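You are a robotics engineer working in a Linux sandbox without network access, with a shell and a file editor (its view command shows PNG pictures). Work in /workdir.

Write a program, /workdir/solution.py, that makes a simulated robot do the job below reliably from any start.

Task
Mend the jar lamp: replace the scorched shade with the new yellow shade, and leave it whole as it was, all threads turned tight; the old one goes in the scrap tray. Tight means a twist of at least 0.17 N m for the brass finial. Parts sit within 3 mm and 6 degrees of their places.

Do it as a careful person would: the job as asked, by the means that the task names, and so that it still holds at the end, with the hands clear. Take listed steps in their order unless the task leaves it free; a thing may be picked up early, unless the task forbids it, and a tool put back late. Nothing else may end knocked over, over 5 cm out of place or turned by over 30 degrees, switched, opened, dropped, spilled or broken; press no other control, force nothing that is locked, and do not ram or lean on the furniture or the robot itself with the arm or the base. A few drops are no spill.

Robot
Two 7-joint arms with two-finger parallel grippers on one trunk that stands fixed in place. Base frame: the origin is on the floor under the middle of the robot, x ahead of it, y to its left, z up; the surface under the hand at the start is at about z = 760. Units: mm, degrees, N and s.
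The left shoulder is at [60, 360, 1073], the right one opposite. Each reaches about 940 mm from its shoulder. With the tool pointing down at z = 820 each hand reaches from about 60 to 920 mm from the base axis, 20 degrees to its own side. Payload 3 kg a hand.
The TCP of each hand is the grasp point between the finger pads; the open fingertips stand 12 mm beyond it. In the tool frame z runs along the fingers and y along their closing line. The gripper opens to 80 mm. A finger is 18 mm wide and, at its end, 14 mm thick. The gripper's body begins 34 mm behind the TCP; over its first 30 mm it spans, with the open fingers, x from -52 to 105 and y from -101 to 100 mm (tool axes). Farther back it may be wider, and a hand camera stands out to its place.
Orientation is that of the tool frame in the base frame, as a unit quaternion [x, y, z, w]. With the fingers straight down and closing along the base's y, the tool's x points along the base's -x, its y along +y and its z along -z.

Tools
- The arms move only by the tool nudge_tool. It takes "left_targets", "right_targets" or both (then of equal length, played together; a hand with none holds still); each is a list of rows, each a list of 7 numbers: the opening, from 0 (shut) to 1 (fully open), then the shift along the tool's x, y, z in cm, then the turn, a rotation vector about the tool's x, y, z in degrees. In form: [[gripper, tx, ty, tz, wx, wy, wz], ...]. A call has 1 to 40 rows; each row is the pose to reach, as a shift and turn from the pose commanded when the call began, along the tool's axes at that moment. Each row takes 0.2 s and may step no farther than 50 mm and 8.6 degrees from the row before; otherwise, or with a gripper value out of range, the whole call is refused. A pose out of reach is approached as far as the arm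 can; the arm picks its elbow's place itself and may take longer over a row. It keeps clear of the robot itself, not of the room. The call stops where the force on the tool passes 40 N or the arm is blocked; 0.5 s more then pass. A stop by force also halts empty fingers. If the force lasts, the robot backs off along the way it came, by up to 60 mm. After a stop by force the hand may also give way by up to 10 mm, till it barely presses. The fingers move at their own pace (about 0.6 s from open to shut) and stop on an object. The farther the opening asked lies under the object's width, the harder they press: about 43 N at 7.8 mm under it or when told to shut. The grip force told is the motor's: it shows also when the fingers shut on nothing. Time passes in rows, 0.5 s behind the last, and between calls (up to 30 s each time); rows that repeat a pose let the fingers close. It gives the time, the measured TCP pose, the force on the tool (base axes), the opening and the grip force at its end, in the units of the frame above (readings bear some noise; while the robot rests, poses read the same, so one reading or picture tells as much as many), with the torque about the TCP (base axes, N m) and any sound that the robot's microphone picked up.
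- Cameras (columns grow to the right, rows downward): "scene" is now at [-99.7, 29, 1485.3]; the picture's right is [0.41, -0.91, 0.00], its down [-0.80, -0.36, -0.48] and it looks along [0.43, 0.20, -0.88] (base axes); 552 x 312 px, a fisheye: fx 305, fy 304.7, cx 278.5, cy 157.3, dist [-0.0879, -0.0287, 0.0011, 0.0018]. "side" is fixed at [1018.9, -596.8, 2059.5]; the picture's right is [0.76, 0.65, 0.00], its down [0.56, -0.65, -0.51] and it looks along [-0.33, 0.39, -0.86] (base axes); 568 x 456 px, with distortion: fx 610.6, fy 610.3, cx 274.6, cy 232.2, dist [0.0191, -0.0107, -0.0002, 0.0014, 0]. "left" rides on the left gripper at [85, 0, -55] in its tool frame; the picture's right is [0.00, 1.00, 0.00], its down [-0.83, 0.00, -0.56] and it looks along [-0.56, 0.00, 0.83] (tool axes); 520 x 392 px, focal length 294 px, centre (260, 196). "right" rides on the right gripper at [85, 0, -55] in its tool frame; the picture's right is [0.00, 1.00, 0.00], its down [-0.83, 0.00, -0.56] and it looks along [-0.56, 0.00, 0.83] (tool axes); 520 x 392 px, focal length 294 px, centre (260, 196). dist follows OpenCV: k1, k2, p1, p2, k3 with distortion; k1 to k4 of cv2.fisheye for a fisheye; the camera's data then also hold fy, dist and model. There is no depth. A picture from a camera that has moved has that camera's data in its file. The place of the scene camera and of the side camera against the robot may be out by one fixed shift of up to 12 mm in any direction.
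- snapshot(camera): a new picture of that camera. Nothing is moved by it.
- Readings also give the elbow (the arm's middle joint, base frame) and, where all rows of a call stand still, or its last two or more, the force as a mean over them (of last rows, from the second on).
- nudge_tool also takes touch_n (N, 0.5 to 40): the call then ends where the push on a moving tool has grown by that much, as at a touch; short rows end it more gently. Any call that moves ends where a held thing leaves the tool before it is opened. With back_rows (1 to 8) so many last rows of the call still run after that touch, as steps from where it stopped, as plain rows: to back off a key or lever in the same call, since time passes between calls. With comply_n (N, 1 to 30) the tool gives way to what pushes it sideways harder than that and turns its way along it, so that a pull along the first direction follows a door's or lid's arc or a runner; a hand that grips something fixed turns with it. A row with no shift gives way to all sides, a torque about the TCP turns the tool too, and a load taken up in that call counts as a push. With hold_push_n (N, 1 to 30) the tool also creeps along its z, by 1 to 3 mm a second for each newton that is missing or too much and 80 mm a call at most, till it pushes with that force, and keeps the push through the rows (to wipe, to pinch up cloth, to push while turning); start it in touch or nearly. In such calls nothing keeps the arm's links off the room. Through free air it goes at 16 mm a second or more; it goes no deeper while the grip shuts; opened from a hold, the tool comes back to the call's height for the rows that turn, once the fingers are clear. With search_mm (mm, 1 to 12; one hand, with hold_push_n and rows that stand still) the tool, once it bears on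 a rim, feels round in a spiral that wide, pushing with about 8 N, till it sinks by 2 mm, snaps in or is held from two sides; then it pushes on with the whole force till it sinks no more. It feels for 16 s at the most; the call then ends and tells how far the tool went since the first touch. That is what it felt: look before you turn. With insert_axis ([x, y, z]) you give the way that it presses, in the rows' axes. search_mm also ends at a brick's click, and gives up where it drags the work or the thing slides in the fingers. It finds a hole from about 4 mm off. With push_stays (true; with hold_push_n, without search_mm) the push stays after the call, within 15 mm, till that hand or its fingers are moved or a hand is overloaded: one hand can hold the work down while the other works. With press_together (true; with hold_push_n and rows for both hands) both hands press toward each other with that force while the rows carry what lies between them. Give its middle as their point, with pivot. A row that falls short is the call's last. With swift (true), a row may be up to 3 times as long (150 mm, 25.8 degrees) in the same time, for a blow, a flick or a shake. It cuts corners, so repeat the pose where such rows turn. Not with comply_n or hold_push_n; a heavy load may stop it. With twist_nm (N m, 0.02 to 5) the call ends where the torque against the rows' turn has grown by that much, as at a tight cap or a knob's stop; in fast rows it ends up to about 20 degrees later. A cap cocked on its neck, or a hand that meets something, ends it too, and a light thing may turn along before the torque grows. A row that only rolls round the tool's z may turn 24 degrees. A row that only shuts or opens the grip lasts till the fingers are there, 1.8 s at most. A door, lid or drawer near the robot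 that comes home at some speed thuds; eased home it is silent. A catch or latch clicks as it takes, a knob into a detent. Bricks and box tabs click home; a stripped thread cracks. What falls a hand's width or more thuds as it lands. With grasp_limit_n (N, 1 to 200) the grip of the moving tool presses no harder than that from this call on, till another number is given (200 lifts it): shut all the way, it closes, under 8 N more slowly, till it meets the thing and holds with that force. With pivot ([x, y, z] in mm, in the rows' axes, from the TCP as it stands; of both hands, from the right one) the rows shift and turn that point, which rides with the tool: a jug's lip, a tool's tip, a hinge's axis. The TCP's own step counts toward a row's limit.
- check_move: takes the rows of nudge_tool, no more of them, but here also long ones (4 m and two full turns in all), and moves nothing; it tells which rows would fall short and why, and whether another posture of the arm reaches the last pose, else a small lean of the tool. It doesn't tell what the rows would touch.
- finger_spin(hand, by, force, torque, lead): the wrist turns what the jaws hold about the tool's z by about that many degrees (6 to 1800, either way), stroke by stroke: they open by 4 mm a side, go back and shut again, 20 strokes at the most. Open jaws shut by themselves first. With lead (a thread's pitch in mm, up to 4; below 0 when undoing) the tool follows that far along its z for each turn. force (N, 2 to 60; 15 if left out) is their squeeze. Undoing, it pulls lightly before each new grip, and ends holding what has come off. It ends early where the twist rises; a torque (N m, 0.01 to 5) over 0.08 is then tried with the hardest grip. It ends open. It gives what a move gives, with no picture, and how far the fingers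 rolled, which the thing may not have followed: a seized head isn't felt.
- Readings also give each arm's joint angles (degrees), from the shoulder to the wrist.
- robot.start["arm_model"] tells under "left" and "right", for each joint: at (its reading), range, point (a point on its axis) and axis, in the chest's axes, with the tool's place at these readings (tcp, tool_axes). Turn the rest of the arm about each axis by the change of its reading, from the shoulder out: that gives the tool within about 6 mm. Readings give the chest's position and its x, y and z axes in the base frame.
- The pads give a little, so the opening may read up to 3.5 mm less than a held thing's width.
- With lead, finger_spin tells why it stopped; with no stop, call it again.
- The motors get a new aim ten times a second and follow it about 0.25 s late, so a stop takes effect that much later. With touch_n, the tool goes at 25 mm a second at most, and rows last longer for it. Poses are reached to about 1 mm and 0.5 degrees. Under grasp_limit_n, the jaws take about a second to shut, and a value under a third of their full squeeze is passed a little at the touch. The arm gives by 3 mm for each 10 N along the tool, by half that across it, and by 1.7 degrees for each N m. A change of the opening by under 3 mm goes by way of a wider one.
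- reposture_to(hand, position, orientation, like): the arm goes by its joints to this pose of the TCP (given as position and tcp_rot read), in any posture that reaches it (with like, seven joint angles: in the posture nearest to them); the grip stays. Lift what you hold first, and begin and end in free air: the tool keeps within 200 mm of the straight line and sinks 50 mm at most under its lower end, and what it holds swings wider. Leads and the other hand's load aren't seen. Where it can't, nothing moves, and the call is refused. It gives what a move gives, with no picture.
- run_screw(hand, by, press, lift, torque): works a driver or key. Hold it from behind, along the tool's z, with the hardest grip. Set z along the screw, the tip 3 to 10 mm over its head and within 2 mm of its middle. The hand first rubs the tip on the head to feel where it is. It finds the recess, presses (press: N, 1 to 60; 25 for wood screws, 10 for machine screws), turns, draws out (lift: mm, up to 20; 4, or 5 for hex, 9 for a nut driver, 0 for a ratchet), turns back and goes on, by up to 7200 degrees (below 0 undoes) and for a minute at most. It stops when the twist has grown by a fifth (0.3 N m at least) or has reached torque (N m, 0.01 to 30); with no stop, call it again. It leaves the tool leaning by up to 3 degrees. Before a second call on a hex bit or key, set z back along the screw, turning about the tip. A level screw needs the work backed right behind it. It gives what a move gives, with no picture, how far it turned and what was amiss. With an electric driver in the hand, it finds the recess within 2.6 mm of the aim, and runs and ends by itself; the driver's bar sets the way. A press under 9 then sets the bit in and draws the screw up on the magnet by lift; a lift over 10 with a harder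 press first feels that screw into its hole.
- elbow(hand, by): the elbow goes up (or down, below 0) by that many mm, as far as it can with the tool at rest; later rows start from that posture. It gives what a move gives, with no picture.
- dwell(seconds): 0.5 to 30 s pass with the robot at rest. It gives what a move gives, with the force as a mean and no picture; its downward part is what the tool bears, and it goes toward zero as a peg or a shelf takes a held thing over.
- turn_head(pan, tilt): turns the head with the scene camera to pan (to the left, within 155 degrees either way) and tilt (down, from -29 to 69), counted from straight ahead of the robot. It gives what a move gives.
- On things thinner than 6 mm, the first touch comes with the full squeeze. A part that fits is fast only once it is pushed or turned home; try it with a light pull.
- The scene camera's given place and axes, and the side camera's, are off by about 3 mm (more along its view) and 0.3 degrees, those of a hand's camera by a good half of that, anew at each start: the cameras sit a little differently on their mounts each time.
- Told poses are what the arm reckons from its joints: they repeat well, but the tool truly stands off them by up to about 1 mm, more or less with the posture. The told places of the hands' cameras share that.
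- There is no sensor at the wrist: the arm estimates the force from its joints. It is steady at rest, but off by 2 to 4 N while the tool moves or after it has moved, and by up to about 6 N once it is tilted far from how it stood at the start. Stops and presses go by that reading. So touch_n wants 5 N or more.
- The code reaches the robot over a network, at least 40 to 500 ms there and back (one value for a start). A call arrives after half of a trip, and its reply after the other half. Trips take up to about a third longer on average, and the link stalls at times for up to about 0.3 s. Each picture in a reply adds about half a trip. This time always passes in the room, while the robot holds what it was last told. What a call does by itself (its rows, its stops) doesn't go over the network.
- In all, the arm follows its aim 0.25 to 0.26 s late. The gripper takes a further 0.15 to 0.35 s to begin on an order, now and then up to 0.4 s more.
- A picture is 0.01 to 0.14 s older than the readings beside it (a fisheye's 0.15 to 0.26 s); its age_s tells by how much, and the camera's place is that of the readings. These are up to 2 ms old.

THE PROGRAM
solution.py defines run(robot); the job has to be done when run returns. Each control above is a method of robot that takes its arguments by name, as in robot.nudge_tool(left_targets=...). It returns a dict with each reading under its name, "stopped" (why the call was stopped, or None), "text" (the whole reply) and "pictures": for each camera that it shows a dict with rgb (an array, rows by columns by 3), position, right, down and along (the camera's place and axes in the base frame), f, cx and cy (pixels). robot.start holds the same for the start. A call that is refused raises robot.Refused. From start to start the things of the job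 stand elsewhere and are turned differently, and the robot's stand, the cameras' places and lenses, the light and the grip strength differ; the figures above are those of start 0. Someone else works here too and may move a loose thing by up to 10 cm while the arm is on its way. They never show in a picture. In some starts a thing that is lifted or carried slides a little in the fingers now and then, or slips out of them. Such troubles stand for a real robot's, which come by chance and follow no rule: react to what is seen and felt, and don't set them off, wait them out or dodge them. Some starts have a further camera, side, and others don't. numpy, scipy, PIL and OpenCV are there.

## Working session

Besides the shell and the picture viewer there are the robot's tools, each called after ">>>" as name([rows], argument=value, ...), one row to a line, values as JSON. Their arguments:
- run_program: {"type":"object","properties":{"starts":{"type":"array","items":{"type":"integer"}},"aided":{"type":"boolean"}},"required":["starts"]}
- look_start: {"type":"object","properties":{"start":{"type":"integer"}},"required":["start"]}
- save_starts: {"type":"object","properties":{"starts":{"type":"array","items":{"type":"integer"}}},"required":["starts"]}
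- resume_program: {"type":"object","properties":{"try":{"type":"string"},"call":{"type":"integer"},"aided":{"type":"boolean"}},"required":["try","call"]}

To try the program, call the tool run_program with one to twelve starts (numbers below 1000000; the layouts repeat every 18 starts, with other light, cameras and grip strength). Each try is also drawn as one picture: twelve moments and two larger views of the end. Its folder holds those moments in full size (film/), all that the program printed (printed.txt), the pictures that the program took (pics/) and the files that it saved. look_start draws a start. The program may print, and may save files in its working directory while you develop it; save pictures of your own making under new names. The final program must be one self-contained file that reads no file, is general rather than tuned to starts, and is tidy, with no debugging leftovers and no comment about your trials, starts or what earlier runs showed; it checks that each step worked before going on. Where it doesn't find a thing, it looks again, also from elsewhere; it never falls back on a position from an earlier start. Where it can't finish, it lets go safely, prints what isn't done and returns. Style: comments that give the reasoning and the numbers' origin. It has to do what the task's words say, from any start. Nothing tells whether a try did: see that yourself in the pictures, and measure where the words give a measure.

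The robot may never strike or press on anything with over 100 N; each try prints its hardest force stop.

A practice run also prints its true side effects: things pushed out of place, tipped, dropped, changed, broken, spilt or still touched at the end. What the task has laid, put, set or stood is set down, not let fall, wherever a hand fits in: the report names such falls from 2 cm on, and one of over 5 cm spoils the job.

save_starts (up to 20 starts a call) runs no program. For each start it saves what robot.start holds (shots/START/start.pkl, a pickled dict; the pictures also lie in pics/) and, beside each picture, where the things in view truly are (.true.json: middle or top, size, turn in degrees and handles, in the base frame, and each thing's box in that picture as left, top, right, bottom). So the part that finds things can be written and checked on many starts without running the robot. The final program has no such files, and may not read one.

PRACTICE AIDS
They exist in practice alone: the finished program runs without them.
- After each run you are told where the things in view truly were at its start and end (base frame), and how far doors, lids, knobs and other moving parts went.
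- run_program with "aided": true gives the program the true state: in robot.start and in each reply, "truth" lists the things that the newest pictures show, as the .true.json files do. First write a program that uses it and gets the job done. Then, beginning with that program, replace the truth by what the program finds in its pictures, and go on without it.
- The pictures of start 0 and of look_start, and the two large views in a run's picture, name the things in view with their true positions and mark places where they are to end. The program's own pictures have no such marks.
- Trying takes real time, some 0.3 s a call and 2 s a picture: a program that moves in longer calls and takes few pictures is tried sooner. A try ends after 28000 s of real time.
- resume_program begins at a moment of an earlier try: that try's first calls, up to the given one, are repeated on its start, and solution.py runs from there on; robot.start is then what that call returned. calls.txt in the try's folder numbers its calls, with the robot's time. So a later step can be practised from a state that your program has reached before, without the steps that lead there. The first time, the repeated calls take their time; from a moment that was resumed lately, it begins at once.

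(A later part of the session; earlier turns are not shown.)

>>> run_program(starts=[306,307,308,309,310,311,312,313,314,316], aided=true)

```text
start 306: the program ran to its end; ended at 799 s after 527 calls; force stops 0; side effects: none; picture: runs/029_start306/film.png
truly, at the start (base frame, mm): blue jar lamp middle [601.0, -41.0, 849.0], turned -105.0 degrees; yellow shade middle [648.0, 373.0, 805.0], turned -134.0 degrees; brass finial middle [601.0, -41.0, 944.0], turned -105.0 degrees; scorched shade middle [601.0, -41.0, 890.0], turned -105.0 degrees; scrap tray top [611.0, -317.0, 764.0], turned -84.0 degrees; scrap tray middle [611.0, -317.0, 780.0], turned -84.0 degrees
truly, at the end (base frame, mm): blue jar lamp middle [600.0, -42.0, 849.0], turned -102.0 degrees; yellow shade middle [600.0, -42.0, 890.0], turned 134.0 degrees; brass finial middle [600.0, -42.0, 944.0], turned 97.0 degrees; scorched shade middle [608.0, -317.0, 809.0], turned -150.0 degrees; scrap tray top [611.0, -317.0, 764.0], turned -84.0 degrees
truly, parts that move: peg lever turns from 0 (shut) to 15 (open) degrees: -0 at the start, -0 to -0 on the way, -0 at the end; peg lever turns from 0 (shut) to 15 (open) degrees: 7.3 at the start, 7.3 to 7.3 on the way, 7.3 at the end; peg lever turns from 0 (shut) to 15 (open) degrees: 7.3 at the start, 7.3 to 7.3 on the way, 7.3 at the end; peg lever turns from 0 (shut) to 15 (open) degrees: -0 at the start, -0 to -0 on the way, -0 at the end; peg lever turns from 0 (shut) to 15 (open) degrees: 7.3 at the start, -0 to 7.3 on the way, -0 at the end; peg lever turns from 0 (shut) to 15 (open) degrees: -0 at the start, -0 to -0 on the way, -0 at the end; peg lever turns from 0 (shut) to 15 (open) degrees: -0 at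 the start, -0 to -0 on the way, -0 at the end; peg lever turns from 0 (shut) to 15 (open) degrees: -0 at the start, -0 to -0 on the way, -0 at the end
faults {('finial', 4, 2): (0.4785292843844726, 4.246669241677026), ('finial', 6, 2): (0.5045448286228401, 1.973696591132215), ('finial', 8, 3): (0.8096267440960823, 3)}
Done: find the lamp, the yellow shade and the tray.
Setback: no spot was found for the finial.
Done: take the finial off.
Done: put the scorched shade in the tray.
Done: seat the yellow shade on the lamp.
The finial stood a twist of 0.25 N m.
Done: screw the finial on tight.
Done: check the lamp.
calls 527 views 80 t 798.4

start 307: the program ran to its end; ended at 653 s after 483 calls; force stops 0; side effects: none; picture: runs/029_start307/film.png
truly, at the start (base frame, mm): blue jar lamp middle [638.0, -61.0, 849.0], turned -84.0 degrees; yellow shade middle [540.0, 152.0, 805.0], turned 142.0 degrees; brass finial middle [638.0, -61.0, 944.0], turned -84.0 degrees; scorched shade middle [638.0, -61.0, 890.0], turned -84.0 degrees; scrap tray top [545.0, -354.0, 764.0], turned -99.0 degrees; scrap tray middle [545.0, -354.0, 780.0], turned -99.0 degrees
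truly, at the end (base frame, mm): blue jar lamp middle [640.0, -60.0, 849.0], turned -86.0 degrees; yellow shade middle [641.0, -60.0, 890.0], turned 32.0 degrees; brass finial middle [640.0, -60.0, 944.0], turned 97.0 degrees; scorched shade middle [545.0, -355.0, 809.0], turned -45.0 degrees; scrap tray top [545.0, -354.0, 764.0], turned -99.0 degrees
truly, parts that move: peg lever turns from 0 (shut) to 15 (open) degrees: 7.3 at the start, 7.3 to 7.3 on the way, 7.3 at the end; peg lever turns from 0 (shut) to 15 (open) degrees: -0 at the start, -0 to -0 on the way, -0 at the end; peg lever turns from 0 (shut) to 15 (open) degrees: 7.3 at the start, 7.3 to 7.3 on the way, 7.3 at the end; peg lever turns from 0 (shut) to 15 (open) degrees: -0 at the start, -0 to -0 on the way, -0 at the end; peg lever turns from 0 (shut) to 15 (open) degrees: -0 at the start, -0 to -0 on the way, -0 at the end; peg lever turns from 0 (shut) to 15 (open) degrees: 7.3 at the start, 7.3 to 7.3 on the way, 7.3 at the end; peg lever turns from 0 (shut) to 15 (open) degrees: -0 at the start, -0 to -0 on the way, -0 at the end; peg lever turns from 0 (shut) to 15 (open) degrees: -0 at the start, -0 to -0 on the way, -0 at the end
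faults {('finial', 4, 2): (0.1275729570386959, 4.288034867787977), ('finial', 6, 2): (0.30695541604247384, 0.33684317182110624), ('finial', 8, 3): (0.8313157931907528, 3)}
Done: find the lamp, the yellow shade and the tray.
Setback: no spot was found for the finial.
Done: take the finial off.
Done: put the scorched shade in the tray.
Done: seat the yellow shade on the lamp.
The finial stood a twist of 0.26 N m.
Done: screw the finial on tight.
Done: check the lamp.
calls 483 views 74 t 652.5

start 308: the program ran to its end; ended at 607 s after 460 calls; force stops 0; side effects: none; picture: runs/029_start308/film.png
truly, at the start (base frame, mm): blue jar lamp middle [553.0, 173.0, 849.0], turned -56.0 degrees; yellow shade middle [507.0, 404.0, 805.0], turned -95.0 degrees; brass finial middle [553.0, 173.0, 944.0], turned -56.0 degrees; scorched shade middle [553.0, 173.0, 890.0], turned -56.0 degrees; scrap tray top [543.0, -253.0, 764.0], turned -82.0 degrees; clothes peg middle [857.0, 11.0, 910.0], turned 16.0 degrees; scrap tray middle [543.0, -253.0, 780.0], turned -82.0 degrees; peg lever middle [862.0, 6.0, 907.0], turned to 7.3 degrees (shut 0.0, open 15.0); clothes peg middle [719.0, -125.0, 765.0], turned 78.0 degrees; clothes peg middle [912.0, -141.0, 939.0], turned 26.0 degrees; peg lever middle [913.0, -135.0, 934.0], turned to 7.3 degrees (shut 0.0, open 15.0); peg lever middle [726.0, -123.0, 765.0], turned to -0.0 degrees (shut 0.0, open 15.0)
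truly, at the end (base frame, mm): blue jar lamp middle [552.0, 174.0, 849.0], turned -56.0 degrees; yellow shade middle [553.0, 174.0, 890.0], turned -176.0 degrees; brass finial middle [552.0, 174.0, 944.0], turned -153.0 degrees; scorched shade middle [540.0, -253.0, 809.0], turned -150.0 degrees; scrap tray top [543.0, -253.0, 764.0], turned -82.0 degrees
truly, parts that move: peg lever turns from 0 (shut) to 15 (open) degrees: 7.3 at the start, 7.3 to 7.3 on the way, 7.3 at the end; peg lever turns from 0 (shut) to 15 (open) degrees: 7.3 at the start, 7.3 to 7.3 on the way, 7.3 at the end; peg lever turns from 0 (shut) to 15 (open) degrees: -0 at the start, -0 to -0 on the way, -0 at the end; peg lever turns from 0 (shut) to 15 (open) degrees: 7.3 at the start, 7.3 to 7.3 on the way, 7.3 at the end; peg lever turns from 0 (shut) to 15 (open) degrees: -0 at the start, -0 to -0 on the way, -0 at the end; peg lever turns from 0 (shut) to 15 (open) degrees: 7.3 at the start, 7.3 to 7.3 on the way, 7.3 at the end; peg lever turns from 0 (shut) to 15 (open) degrees: -0 at the start, -0 to -0 on the way, -0 at the end; kit box lid turns from 0 (shut) to 170 (open) degrees: 0 at the start, 0 to 0 on the way, 0 at the end
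faults {('finial', 4, 2): (0.45094586675188025, 0.27873591070265546), ('finial', 6, 2): (0.24340766773909914, 5.19930649113575), ('finial', 8, 3): (0.8531543111123375, 3)}
Done: find the lamp, the yellow shade and the tray.
Setback: the finial has been moved.
Done: take the finial off.
Done: put the scorched shade in the tray.
Done: seat the yellow shade on the lamp.
The finial stood a twist of 0.26 N m.
Done: screw the finial on tight.
Done: check the lamp.
calls 460 views 65 t 607.0

start 309: the program ran to its end; ended at 759 s after 646 calls; force stops 0; side effects: none; picture: runs/029_start309/film.png
truly, at the start (base frame, mm): blue jar lamp middle [505.0, 131.0, 849.0], turned -95.0 degrees; yellow shade middle [607.0, 374.0, 805.0], turned -32.0 degrees; brass finial middle [505.0, 131.0, 944.0], turned -95.0 degrees; scorched shade middle [505.0, 131.0, 890.0], turned -95.0 degrees; scrap tray top [575.0, -190.0, 764.0], turned -113.0 degrees; scrap tray middle [575.0, -190.0, 780.0], turned -113.0 degrees; clothes peg middle [769.0, -125.0, 765.0], turned 78.0 degrees; clothes peg middle [907.0, 11.0, 910.0], turned 16.0 degrees; peg lever middle [776.0, -123.0, 765.0], turned to -0.0 degrees (shut 0.0, open 15.0); peg lever middle [912.0, 6.0, 907.0], turned to 7.3 degrees (shut 0.0, open 15.0); clothes peg middle [962.0, -141.0, 939.0], turned 26.0 degrees; peg lever middle [963.0, -135.0, 934.0], turned to 7.3 degrees (shut 0.0, open 15.0); clothes peg middle [764.0, -280.0, 765.0], turned 60.0 degrees; clothes peg middle [840.0, -162.0, 774.0], turned 22.0 degrees; peg lever middle [846.0, -166.0, 774.0], turned to -0.0 degrees (shut 0.0, open 15.0); peg lever middle [771.0, -280.0, 765.0], turned to -0.0 degrees (shut 0.0, open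 15.0)
truly, at the end (base frame, mm): blue jar lamp middle [504.0, 130.0, 849.0], turned -94.0 degrees; yellow shade middle [504.0, 130.0, 890.0], turned 144.0 degrees; brass finial middle [504.0, 130.0, 944.0], turned -125.0 degrees; scorched shade middle [573.0, -192.0, 809.0], turned -150.0 degrees; scrap tray top [575.0, -190.0, 764.0], turned -113.0 degrees
truly, parts that move: peg lever turns from 0 (shut) to 15 (open) degrees: -0 at the start, -0 to -0 on the way, -0 at the end; peg lever turns from 0 (shut) to 15 (open) degrees: 7.3 at the start, 7.3 to 7.3 on the way, 7.3 at the end; peg lever turns from 0 (shut) to 15 (open) degrees: 7.3 at the start, 7.3 to 7.3 on the way, 7.3 at the end; peg lever turns from 0 (shut) to 15 (open) degrees: -0 at the start, -0 to -0 on the way, -0 at the end; peg lever turns from 0 (shut) to 15 (open) degrees: -0 at the start, -0 to -0 on the way, -0 at the end; peg lever turns from 0 (shut) to 15 (open) degrees: 7.3 at the start, 7.3 to 7.3 on the way, 7.3 at the end; peg lever turns from 0 (shut) to 15 (open) degrees: -0 at the start, -0 to -0 on the way, -0 at the end; kit box lid turns from 0 (shut) to 170 (open) degrees: 0 at the start, 0 to 0 on the way, 0 at the end
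faults {('finial', 4, 2): (0.06353842714065014, 0.7422321957583988), ('finial', 6, 2): (0.6349890897646319, 4.07287094108223), ('finial', 8, 3): (0.9076668000783311, 3)}
Done: find the lamp, the yellow shade and the tray.
Setback: no spot was found for the finial.
Done: take the finial off.
Done: put the scorched shade in the tray.
Done: seat the yellow shade on the lamp.
The finial stood a twist of 0.39 N m.
Done: screw the finial on tight.
Done: check the lamp.
calls 646 views 124 t 758.8

start 310: the program ran to its end; ended at 823 s after 504 calls; force stops 1, the hardest at 42 N; side effects: tucking tool was pushed out of place; picture: runs/029_start310/film.png
truly, at the start (base frame, mm): blue jar lamp middle [637.0, 214.0, 849.0], turned -110.0 degrees; yellow shade middle [673.0, 424.0, 805.0], turned -96.0 degrees; brass finial middle [637.0, 214.0, 944.0], turned -110.0 degrees; scorched shade middle [637.0, 214.0, 890.0], turned -110.0 degrees; scrap tray top [691.0, -210.0, 764.0], turned -75.0 degrees; scrap tray middle [691.0, -210.0, 780.0], turned -75.0 degrees
truly, at the end (base frame, mm): blue jar lamp middle [637.0, 216.0, 849.0], turned -107.0 degrees; yellow shade middle [637.0, 217.0, 890.0], turned -110.0 degrees; brass finial middle [1095.0, 476.0, 773.0], turned 147.0 degrees; scorched shade middle [688.0, -212.0, 809.0], turned 90.0 degrees; scrap tray top [691.0, -210.0, 764.0], turned -75.0 degrees
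truly, parts that move: peg lever turns from 0 (shut) to 15 (open) degrees: 7.3 at the start, 7.3 to 7.3 on the way, 7.3 at the end; peg lever turns from 0 (shut) to 15 (open) degrees: 7.3 at the start, 7.3 to 7.3 on the way, 7.3 at the end; peg lever turns from 0 (shut) to 15 (open) degrees: -0 at the start, -0 to -0 on the way, -0 at the end; peg lever turns from 0 (shut) to 15 (open) degrees: -0 at the start, -0 to -0 on the way, -0 at the end; peg lever turns from 0 (shut) to 15 (open) degrees: -0 at the start, -0 to -0 on the way, -0 at the end; peg lever turns from 0 (shut) to 15 (open) degrees: 7.3 at the start, 7.3 to 7.3 on the way, 7.3 at the end; peg lever turns from 0 (shut) to 15 (open) degrees: -0 at the start, -0 to -0 on the way, -0 at the end; peg lever turns from 0 (shut) to 15 (open) degrees: -0 at the start, -0 to -0 on the way, -0 at the end
faults {('finial', 4, 2): (0.016934561593952777, 5.510209725821774), ('finial', 6, 2): (0.5415292088951599, 0.2614116390744461), ('finial', 8, 3): (0.2513047926886567, 3)}
Done: find the lamp, the yellow shade and the tray.
Setback: the finial has left the fingers.
Done: take the finial off.
Done: put the scorched shade in the tray.
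Setback: the yellow shade has left the fingers.
Setback: the left hand was stopped: stopped in row 5 (left hand): the force on the tool passed its limit at 42 N (the readings are from after the stop); the commanded pose is now the measured one.
Setback: the yellow shade has been moved.
Setback: the yellow shade has left the fingers.
Setback: the yellow shade has left the fingers.
Setback: the yellow shade has left the fingers.
Done: seat the yellow shade on the lamp.
Stopped, as the finial is nowhere in sight. Not done: screw the finial on tight; check the lamp.
calls 504 views 91 t 823.4

start 311: the program ran to its end; ended at 713 s after 490 calls; force stops 0; side effects: none; picture: runs/029_start311/film.png
truly, at the start (base frame, mm): blue jar lamp middle [631.0, 14.0, 849.0], turned -109.0 degrees; yellow shade middle [584.0, 277.0, 805.0], turned 73.0 degrees; brass finial middle [631.0, 14.0, 944.0], turned -109.0 degrees; scorched shade middle [631.0, 14.0, 890.0], turned -109.0 degrees; scrap tray top [604.0, -232.0, 764.0], turned -168.0 degrees; scrap tray middle [604.0, -232.0, 780.0], turned -168.0 degrees; clothes peg middle [907.0, -139.0, 910.0], turned 16.0 degrees; clothes peg middle [769.0, -275.0, 765.0], turned 78.0 degrees; peg lever middle [912.0, -144.0, 907.0], turned to 7.3 degrees (shut 0.0, open 15.0); peg lever middle [776.0, -273.0, 765.0], turned to -0.0 degrees (shut 0.0, open 15.0)
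truly, at the end (base frame, mm): blue jar lamp middle [631.0, 14.0, 849.0], turned -110.0 degrees; yellow shade middle [630.0, 14.0, 890.0], turned 9.0 degrees; brass finial middle [631.0, 14.0, 944.0], turned 131.0 degrees; scorched shade middle [604.0, -232.0, 809.0], turned -150.0 degrees; scrap tray top [604.0, -232.0, 764.0], turned -168.0 degrees
truly, parts that move: peg lever turns from 0 (shut) to 15 (open) degrees: 7.3 at the start, 7.3 to 7.3 on the way, 7.3 at the end; peg lever turns from 0 (shut) to 15 (open) degrees: -0 at the start, -0 to -0 on the way, -0 at the end; peg lever turns from 0 (shut) to 15 (open) degrees: 7.3 at the start, 7.3 to 7.3 on the way, 7.3 at the end; peg lever turns from 0 (shut) to 15 (open) degrees: -0 at the start, -0 to -0 on the way, -0 at the end; kit box lid turns from 0 (shut) to 170 (open) degrees: 0 at the start, 0 to 0 on the way, 0 at the end; peg lever turns from 0 (shut) to 15 (open) degrees: -0 at the start, -0 to -0 on the way, -0 at the end; peg lever turns from 0 (shut) to 15 (open) degrees: -0 at the start, -0 to -0 on the way, -0 at the end; peg lever turns from 0 (shut) to 15 (open) degrees: -0 at the start, -0 to -0 on the way, -0 at the end
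faults {('finial', 4, 2): (0.5158588832950661, 1.0664293898496957), ('finial', 6, 2): (0.5966997585821494, 3.820771508990397), ('finial', 8, 3): (0.17004209349329547, 3)}
Done: find the lamp, the yellow shade and the tray.
Setback: the finial has been moved.
Done: take the finial off.
Done: put the scorched shade in the tray.
Done: seat the yellow shade on the lamp.
The finial stood a twist of 0.32 N m.
Done: screw the finial on tight.
Done: check the lamp.
calls 490 views 72 t 712.7

start 312: the program ran to its end; ended at 825 s after 537 calls; force stops 0; side effects: none; picture: runs/029_start312/film.png
truly, at the start (base frame, mm): blue jar lamp middle [583.0, 39.0, 849.0], turned -164.0 degrees; yellow shade middle [546.0, 240.0, 805.0], turned -119.0 degrees; brass finial middle [583.0, 39.0, 944.0], turned -164.0 degrees; scorched shade middle [583.0, 39.0, 890.0], turned -164.0 degrees; scrap tray top [592.0, -289.0, 764.0], turned -71.0 degrees; scrap tray middle [592.0, -289.0, 780.0], turned -71.0 degrees; clothes peg middle [764.0, -330.0, 765.0], turned 60.0 degrees; peg lever middle [771.0, -330.0, 765.0], turned to -0.0 degrees (shut 0.0, open 15.0); clothes peg middle [962.0, -191.0, 939.0], turned 26.0 degrees; peg lever middle [963.0, -185.0, 934.0], turned to 7.3 degrees (shut 0.0, open 15.0); clothes peg middle [769.0, -175.0, 765.0], turned 78.0 degrees; peg lever middle [776.0, -173.0, 765.0], turned to -0.0 degrees (shut 0.0, open 15.0); nozzle cap middle [972.0, 243.0, 934.0], turned -63.0 degrees; clothes peg middle [840.0, -212.0, 774.0], turned 22.0 degrees; peg lever middle [846.0, -216.0, 774.0], turned to -0.0 degrees (shut 0.0, open 15.0)
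truly, at the end (base frame, mm): blue jar lamp middle [580.0, 37.0, 849.0], turned -161.0 degrees; yellow shade middle [580.0, 38.0, 890.0], turned -164.0 degrees; brass finial middle [580.0, 37.0, 944.0], turned 108.0 degrees; scorched shade middle [592.0, -289.0, 809.0], turned 90.0 degrees; scrap tray top [592.0, -289.0, 764.0], turned -71.0 degrees
truly, parts that move: peg lever turns from 0 (shut) to 15 (open) degrees: -0 at the start, -0 to -0 on the way, -0 at the end; peg lever turns from 0 (shut) to 15 (open) degrees: 7.3 at the start, 7.3 to 7.3 on the way, 7.3 at the end; peg lever turns from 0 (shut) to 15 (open) degrees: -0 at the start, -0 to -0 on the way, -0 at the end; peg lever turns from 0 (shut) to 15 (open) degrees: -0 at the start, -0 to -0 on the way, -0 at the end; peg lever turns from 0 (shut) to 15 (open) degrees: 7.3 at the start, 7.3 to 7.3 on the way, 7.3 at the end; peg lever turns from 0 (shut) to 15 (open) degrees: 7.3 at the start, 7.3 to 7.3 on the way, 7.3 at the end; peg lever turns from 0 (shut) to 15 (open) degrees: -0 at the start, -0 to -0 on the way, -0 at the end; kit box lid turns from 0 (shut) to 170 (open) degrees: 0 at the start, 0 to 0 on the way, 0 at the end
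faults {('finial', 4, 2): (0.2329982455129355, 1.285923210841192), ('finial', 6, 2): (0.32848350863265696, 3.5291887643702973), ('finial', 8, 3): (0.5872953048921068, 3)}
Done: find the lamp, the yellow shade and the tray.
Setback: the finial has been moved.
Done: take the finial off.
Done: put the scorched shade in the tray.
Done: seat the yellow shade on the lamp.
The finial stood a twist of 0.34 N m.
Done: screw the finial on tight.
Done: check the lamp.
calls 537 views 76 t 824.7

start 313: the program ran to its end; ended at 698 s after 490 calls; force stops 0; side effects: none; picture: runs/029_start313/film.png
truly, at the start (base frame, mm): blue jar lamp middle [586.0, -64.0, 849.0], turned -143.0 degrees; yellow shade middle [618.0, 161.0, 805.0], turned -169.0 degrees; brass finial middle [586.0, -64.0, 944.0], turned -143.0 degrees; scorched shade middle [586.0, -64.0, 890.0], turned -143.0 degrees; scrap tray top [612.0, -307.0, 764.0], turned -86.0 degrees
truly, at the end (base frame, mm): blue jar lamp middle [587.0, -63.0, 849.0], turned -143.0 degrees; yellow shade middle [588.0, -64.0, 890.0], turned 96.0 degrees; brass finial middle [587.0, -63.0, 944.0], turned 73.0 degrees; scorched shade middle [612.0, -309.0, 809.0], turned 90.0 degrees; scrap tray top [612.0, -307.0, 764.0], turned -86.0 degrees
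truly, parts that move: peg lever turns from 0 (shut) to 15 (open) degrees: -0 at the start, -0 to -0 on the way, -0 at the end; peg lever turns from 0 (shut) to 15 (open) degrees: 7.3 at the start, 7.3 to 7.3 on the way, 7.3 at the end; peg lever turns from 0 (shut) to 15 (open) degrees: 7.3 at the start, 7.3 to 7.3 on the way, 7.3 at the end; peg lever turns from 0 (shut) to 15 (open) degrees: -0 at the start, -0 to -0 on the way, -0 at the end; peg lever turns from 0 (shut) to 15 (open) degrees: 7.3 at the start, 7.3 to 7.3 on the way, 7.3 at the end; peg lever turns from 0 (shut) to 15 (open) degrees: -0 at the start, -0 to -0 on the way, -0 at the end; peg lever turns from 0 (shut) to 15 (open) degrees: -0 at the start, -0 to -0 on the way, -0 at the end; peg lever turns from 0 (shut) to 15 (open) degrees: -0 at the start, -0 to -0 on the way, -0 at the end
faults {('finial', 4, 2): (0.1392865899807685, 2.3448212868157174), ('finial', 6, 2): (0.5329065899398724, 5.80794959305943), ('finial', 8, 3): (0.6948586317625698, 3)}
Done: find the lamp, the yellow shade and the tray.
Setback: no spot was found for the finial.
Done: take the finial off.
Done: put the scorched shade in the tray.
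Done: seat the yellow shade on the lamp.
The finial stood a twist of 0.38 N m.
Done: screw the finial on tight.
Done: check the lamp.
calls 490 views 72 t 698.1

start 314: the program ran to its end; ended at 788 s after 490 calls; force stops 0; side effects: none; picture: runs/029_start314/film.png
truly, at the start (base frame, mm): blue jar lamp middle [696.0, -86.0, 849.0], turned -67.0 degrees; yellow shade middle [629.0, 116.0, 805.0], turned 24.0 degrees; brass finial middle [696.0, -86.0, 944.0], turned -67.0 degrees; scorched shade middle [696.0, -86.0, 890.0], turned -67.0 degrees; scrap tray top [669.0, -391.0, 764.0], turned -70.0 degrees
truly, at the end (base frame, mm): blue jar lamp middle [696.0, -86.0, 849.0], turned -67.0 degrees; yellow shade middle [696.0, -87.0, 890.0], turned -67.0 degrees; brass finial middle [696.0, -86.0, 944.0], turned 158.0 degrees; scorched shade middle [668.0, -392.0, 809.0], turned -165.0 degrees; scrap tray top [669.0, -391.0, 764.0], turned -70.0 degrees
truly, parts that move: peg lever turns from 0 (shut) to 15 (open) degrees: -0 at the start, -0 to -0 on the way, -0 at the end; peg lever turns from 0 (shut) to 15 (open) degrees: 7.3 at the start, 7.3 to 7.3 on the way, 7.3 at the end; peg lever turns from 0 (shut) to 15 (open) degrees: -0 at the start, -0 to -0 on the way, -0 at the end; peg lever turns from 0 (shut) to 15 (open) degrees: 7.3 at the start, 7.3 to 7.3 on the way, 7.3 at the end; peg lever turns from 0 (shut) to 15 (open) degrees: -0 at the start, -0 to -0 on the way, -0 at the end; peg lever turns from 0 (shut) to 15 (open) degrees: -0 at the start, -0 to -0 on the way, -0 at the end; peg lever turns from 0 (shut) to 15 (open) degrees: -0 at the start, -0 to -0 on the way, -0 at the end; peg lever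 turns from 0 (shut) to 15 (open) degrees: 7.3 at the start, 7.3 to 7.3 on the way, 7.3 at the end
faults {('finial', 4, 2): (0.5010170084329648, 2.34635563165683), ('finial', 6, 2): (0.0775064640806509, 0.8347908406990949), ('finial', 8, 3): (0.6627016502511546, 3)}
Done: find the lamp, the yellow shade and the tray.
Setback: no spot was found for the finial.
Done: take the finial off.
Done: put the scorched shade in the tray.
Done: seat the yellow shade on the lamp.
Setback: the finial has left the fingers.
The finial stood a twist of 0.30 N m.
Done: screw the finial on tight.
Done: check the lamp.
calls 490 views 67 t 787.9

start 316: the program ran to its end; ended at 871 s after 619 calls; force stops 0; side effects: none; picture: runs/029_start316/film.png
truly, at the start (base frame, mm): blue jar lamp middle [757.0, 16.0, 849.0], turned -125.0 degrees; yellow shade middle [675.0, 332.0, 805.0], turned -139.0 degrees; brass finial middle [757.0, 16.0, 944.0], turned -125.0 degrees; scorched shade middle [757.0, 16.0, 890.0], turned -125.0 degrees; scrap tray top [679.0, -191.0, 764.0], turned -88.0 degrees; scrap tray middle [679.0, -191.0, 780.0], turned -88.0 degrees
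truly, at the end (base frame, mm): blue jar lamp middle [759.0, 16.0, 849.0], turned -126.0 degrees; yellow shade middle [760.0, 16.0, 890.0], turned 112.0 degrees; brass finial middle [759.0, 16.0, 944.0], turned -80.0 degrees; scorched shade middle [682.0, -192.0, 809.0], turned 90.0 degrees; scrap tray top [679.0, -191.0, 764.0], turned -88.0 degrees
truly, parts that move: peg lever turns from 0 (shut) to 15 (open) degrees: 7.3 at the start, 7.3 to 7.3 on the way, 7.3 at the end; peg lever turns from 0 (shut) to 15 (open) degrees: 7.3 at the start, 7.3 to 7.3 on the way, 7.3 at the end; peg lever turns from 0 (shut) to 15 (open) degrees: -0 at the start, -0 to -0 on the way, -0 at the end; peg lever turns from 0 (shut) to 15 (open) degrees: -0 at the start, -0 to -0 on the way, -0 at the end; peg lever turns from 0 (shut) to 15 (open) degrees: 7.3 at the start, 7.3 to 7.3 on the way, 7.3 at the end; kit box lid turns from 0 (shut) to 170 (open) degrees: 0 at the start, 0 to 0 on the way, 0 at the end; lamp switch turns from -11 (shut) to 11 (open) degrees: -11 at the start, -11 to -11 on the way, -11 at the end; peg lever turns from 0 (shut) to 15 (open) degrees: -0 at the start, -0 to -0 on the way, -0 at the end
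faults {('finial', 4, 2): (0.0013116569086094598, 1.77449719636115), ('finial', 6, 2): (0.313127399120234, 5.891625620412517), ('finial', 8, 3): (0.5686513075032332, 3)}
Done: find the lamp, the yellow shade and the tray.
Setback: the finial has left the fingers.
Done: take the finial off.
Done: put the scorched shade in the tray.
Setback: the finial has left the fingers.
Done: seat the yellow shade on the lamp.
The finial stood a twist of 0.34 N m.
Done: screw the finial on tight.
Done: check the lamp.
calls 619 views 85 t 871.2
```

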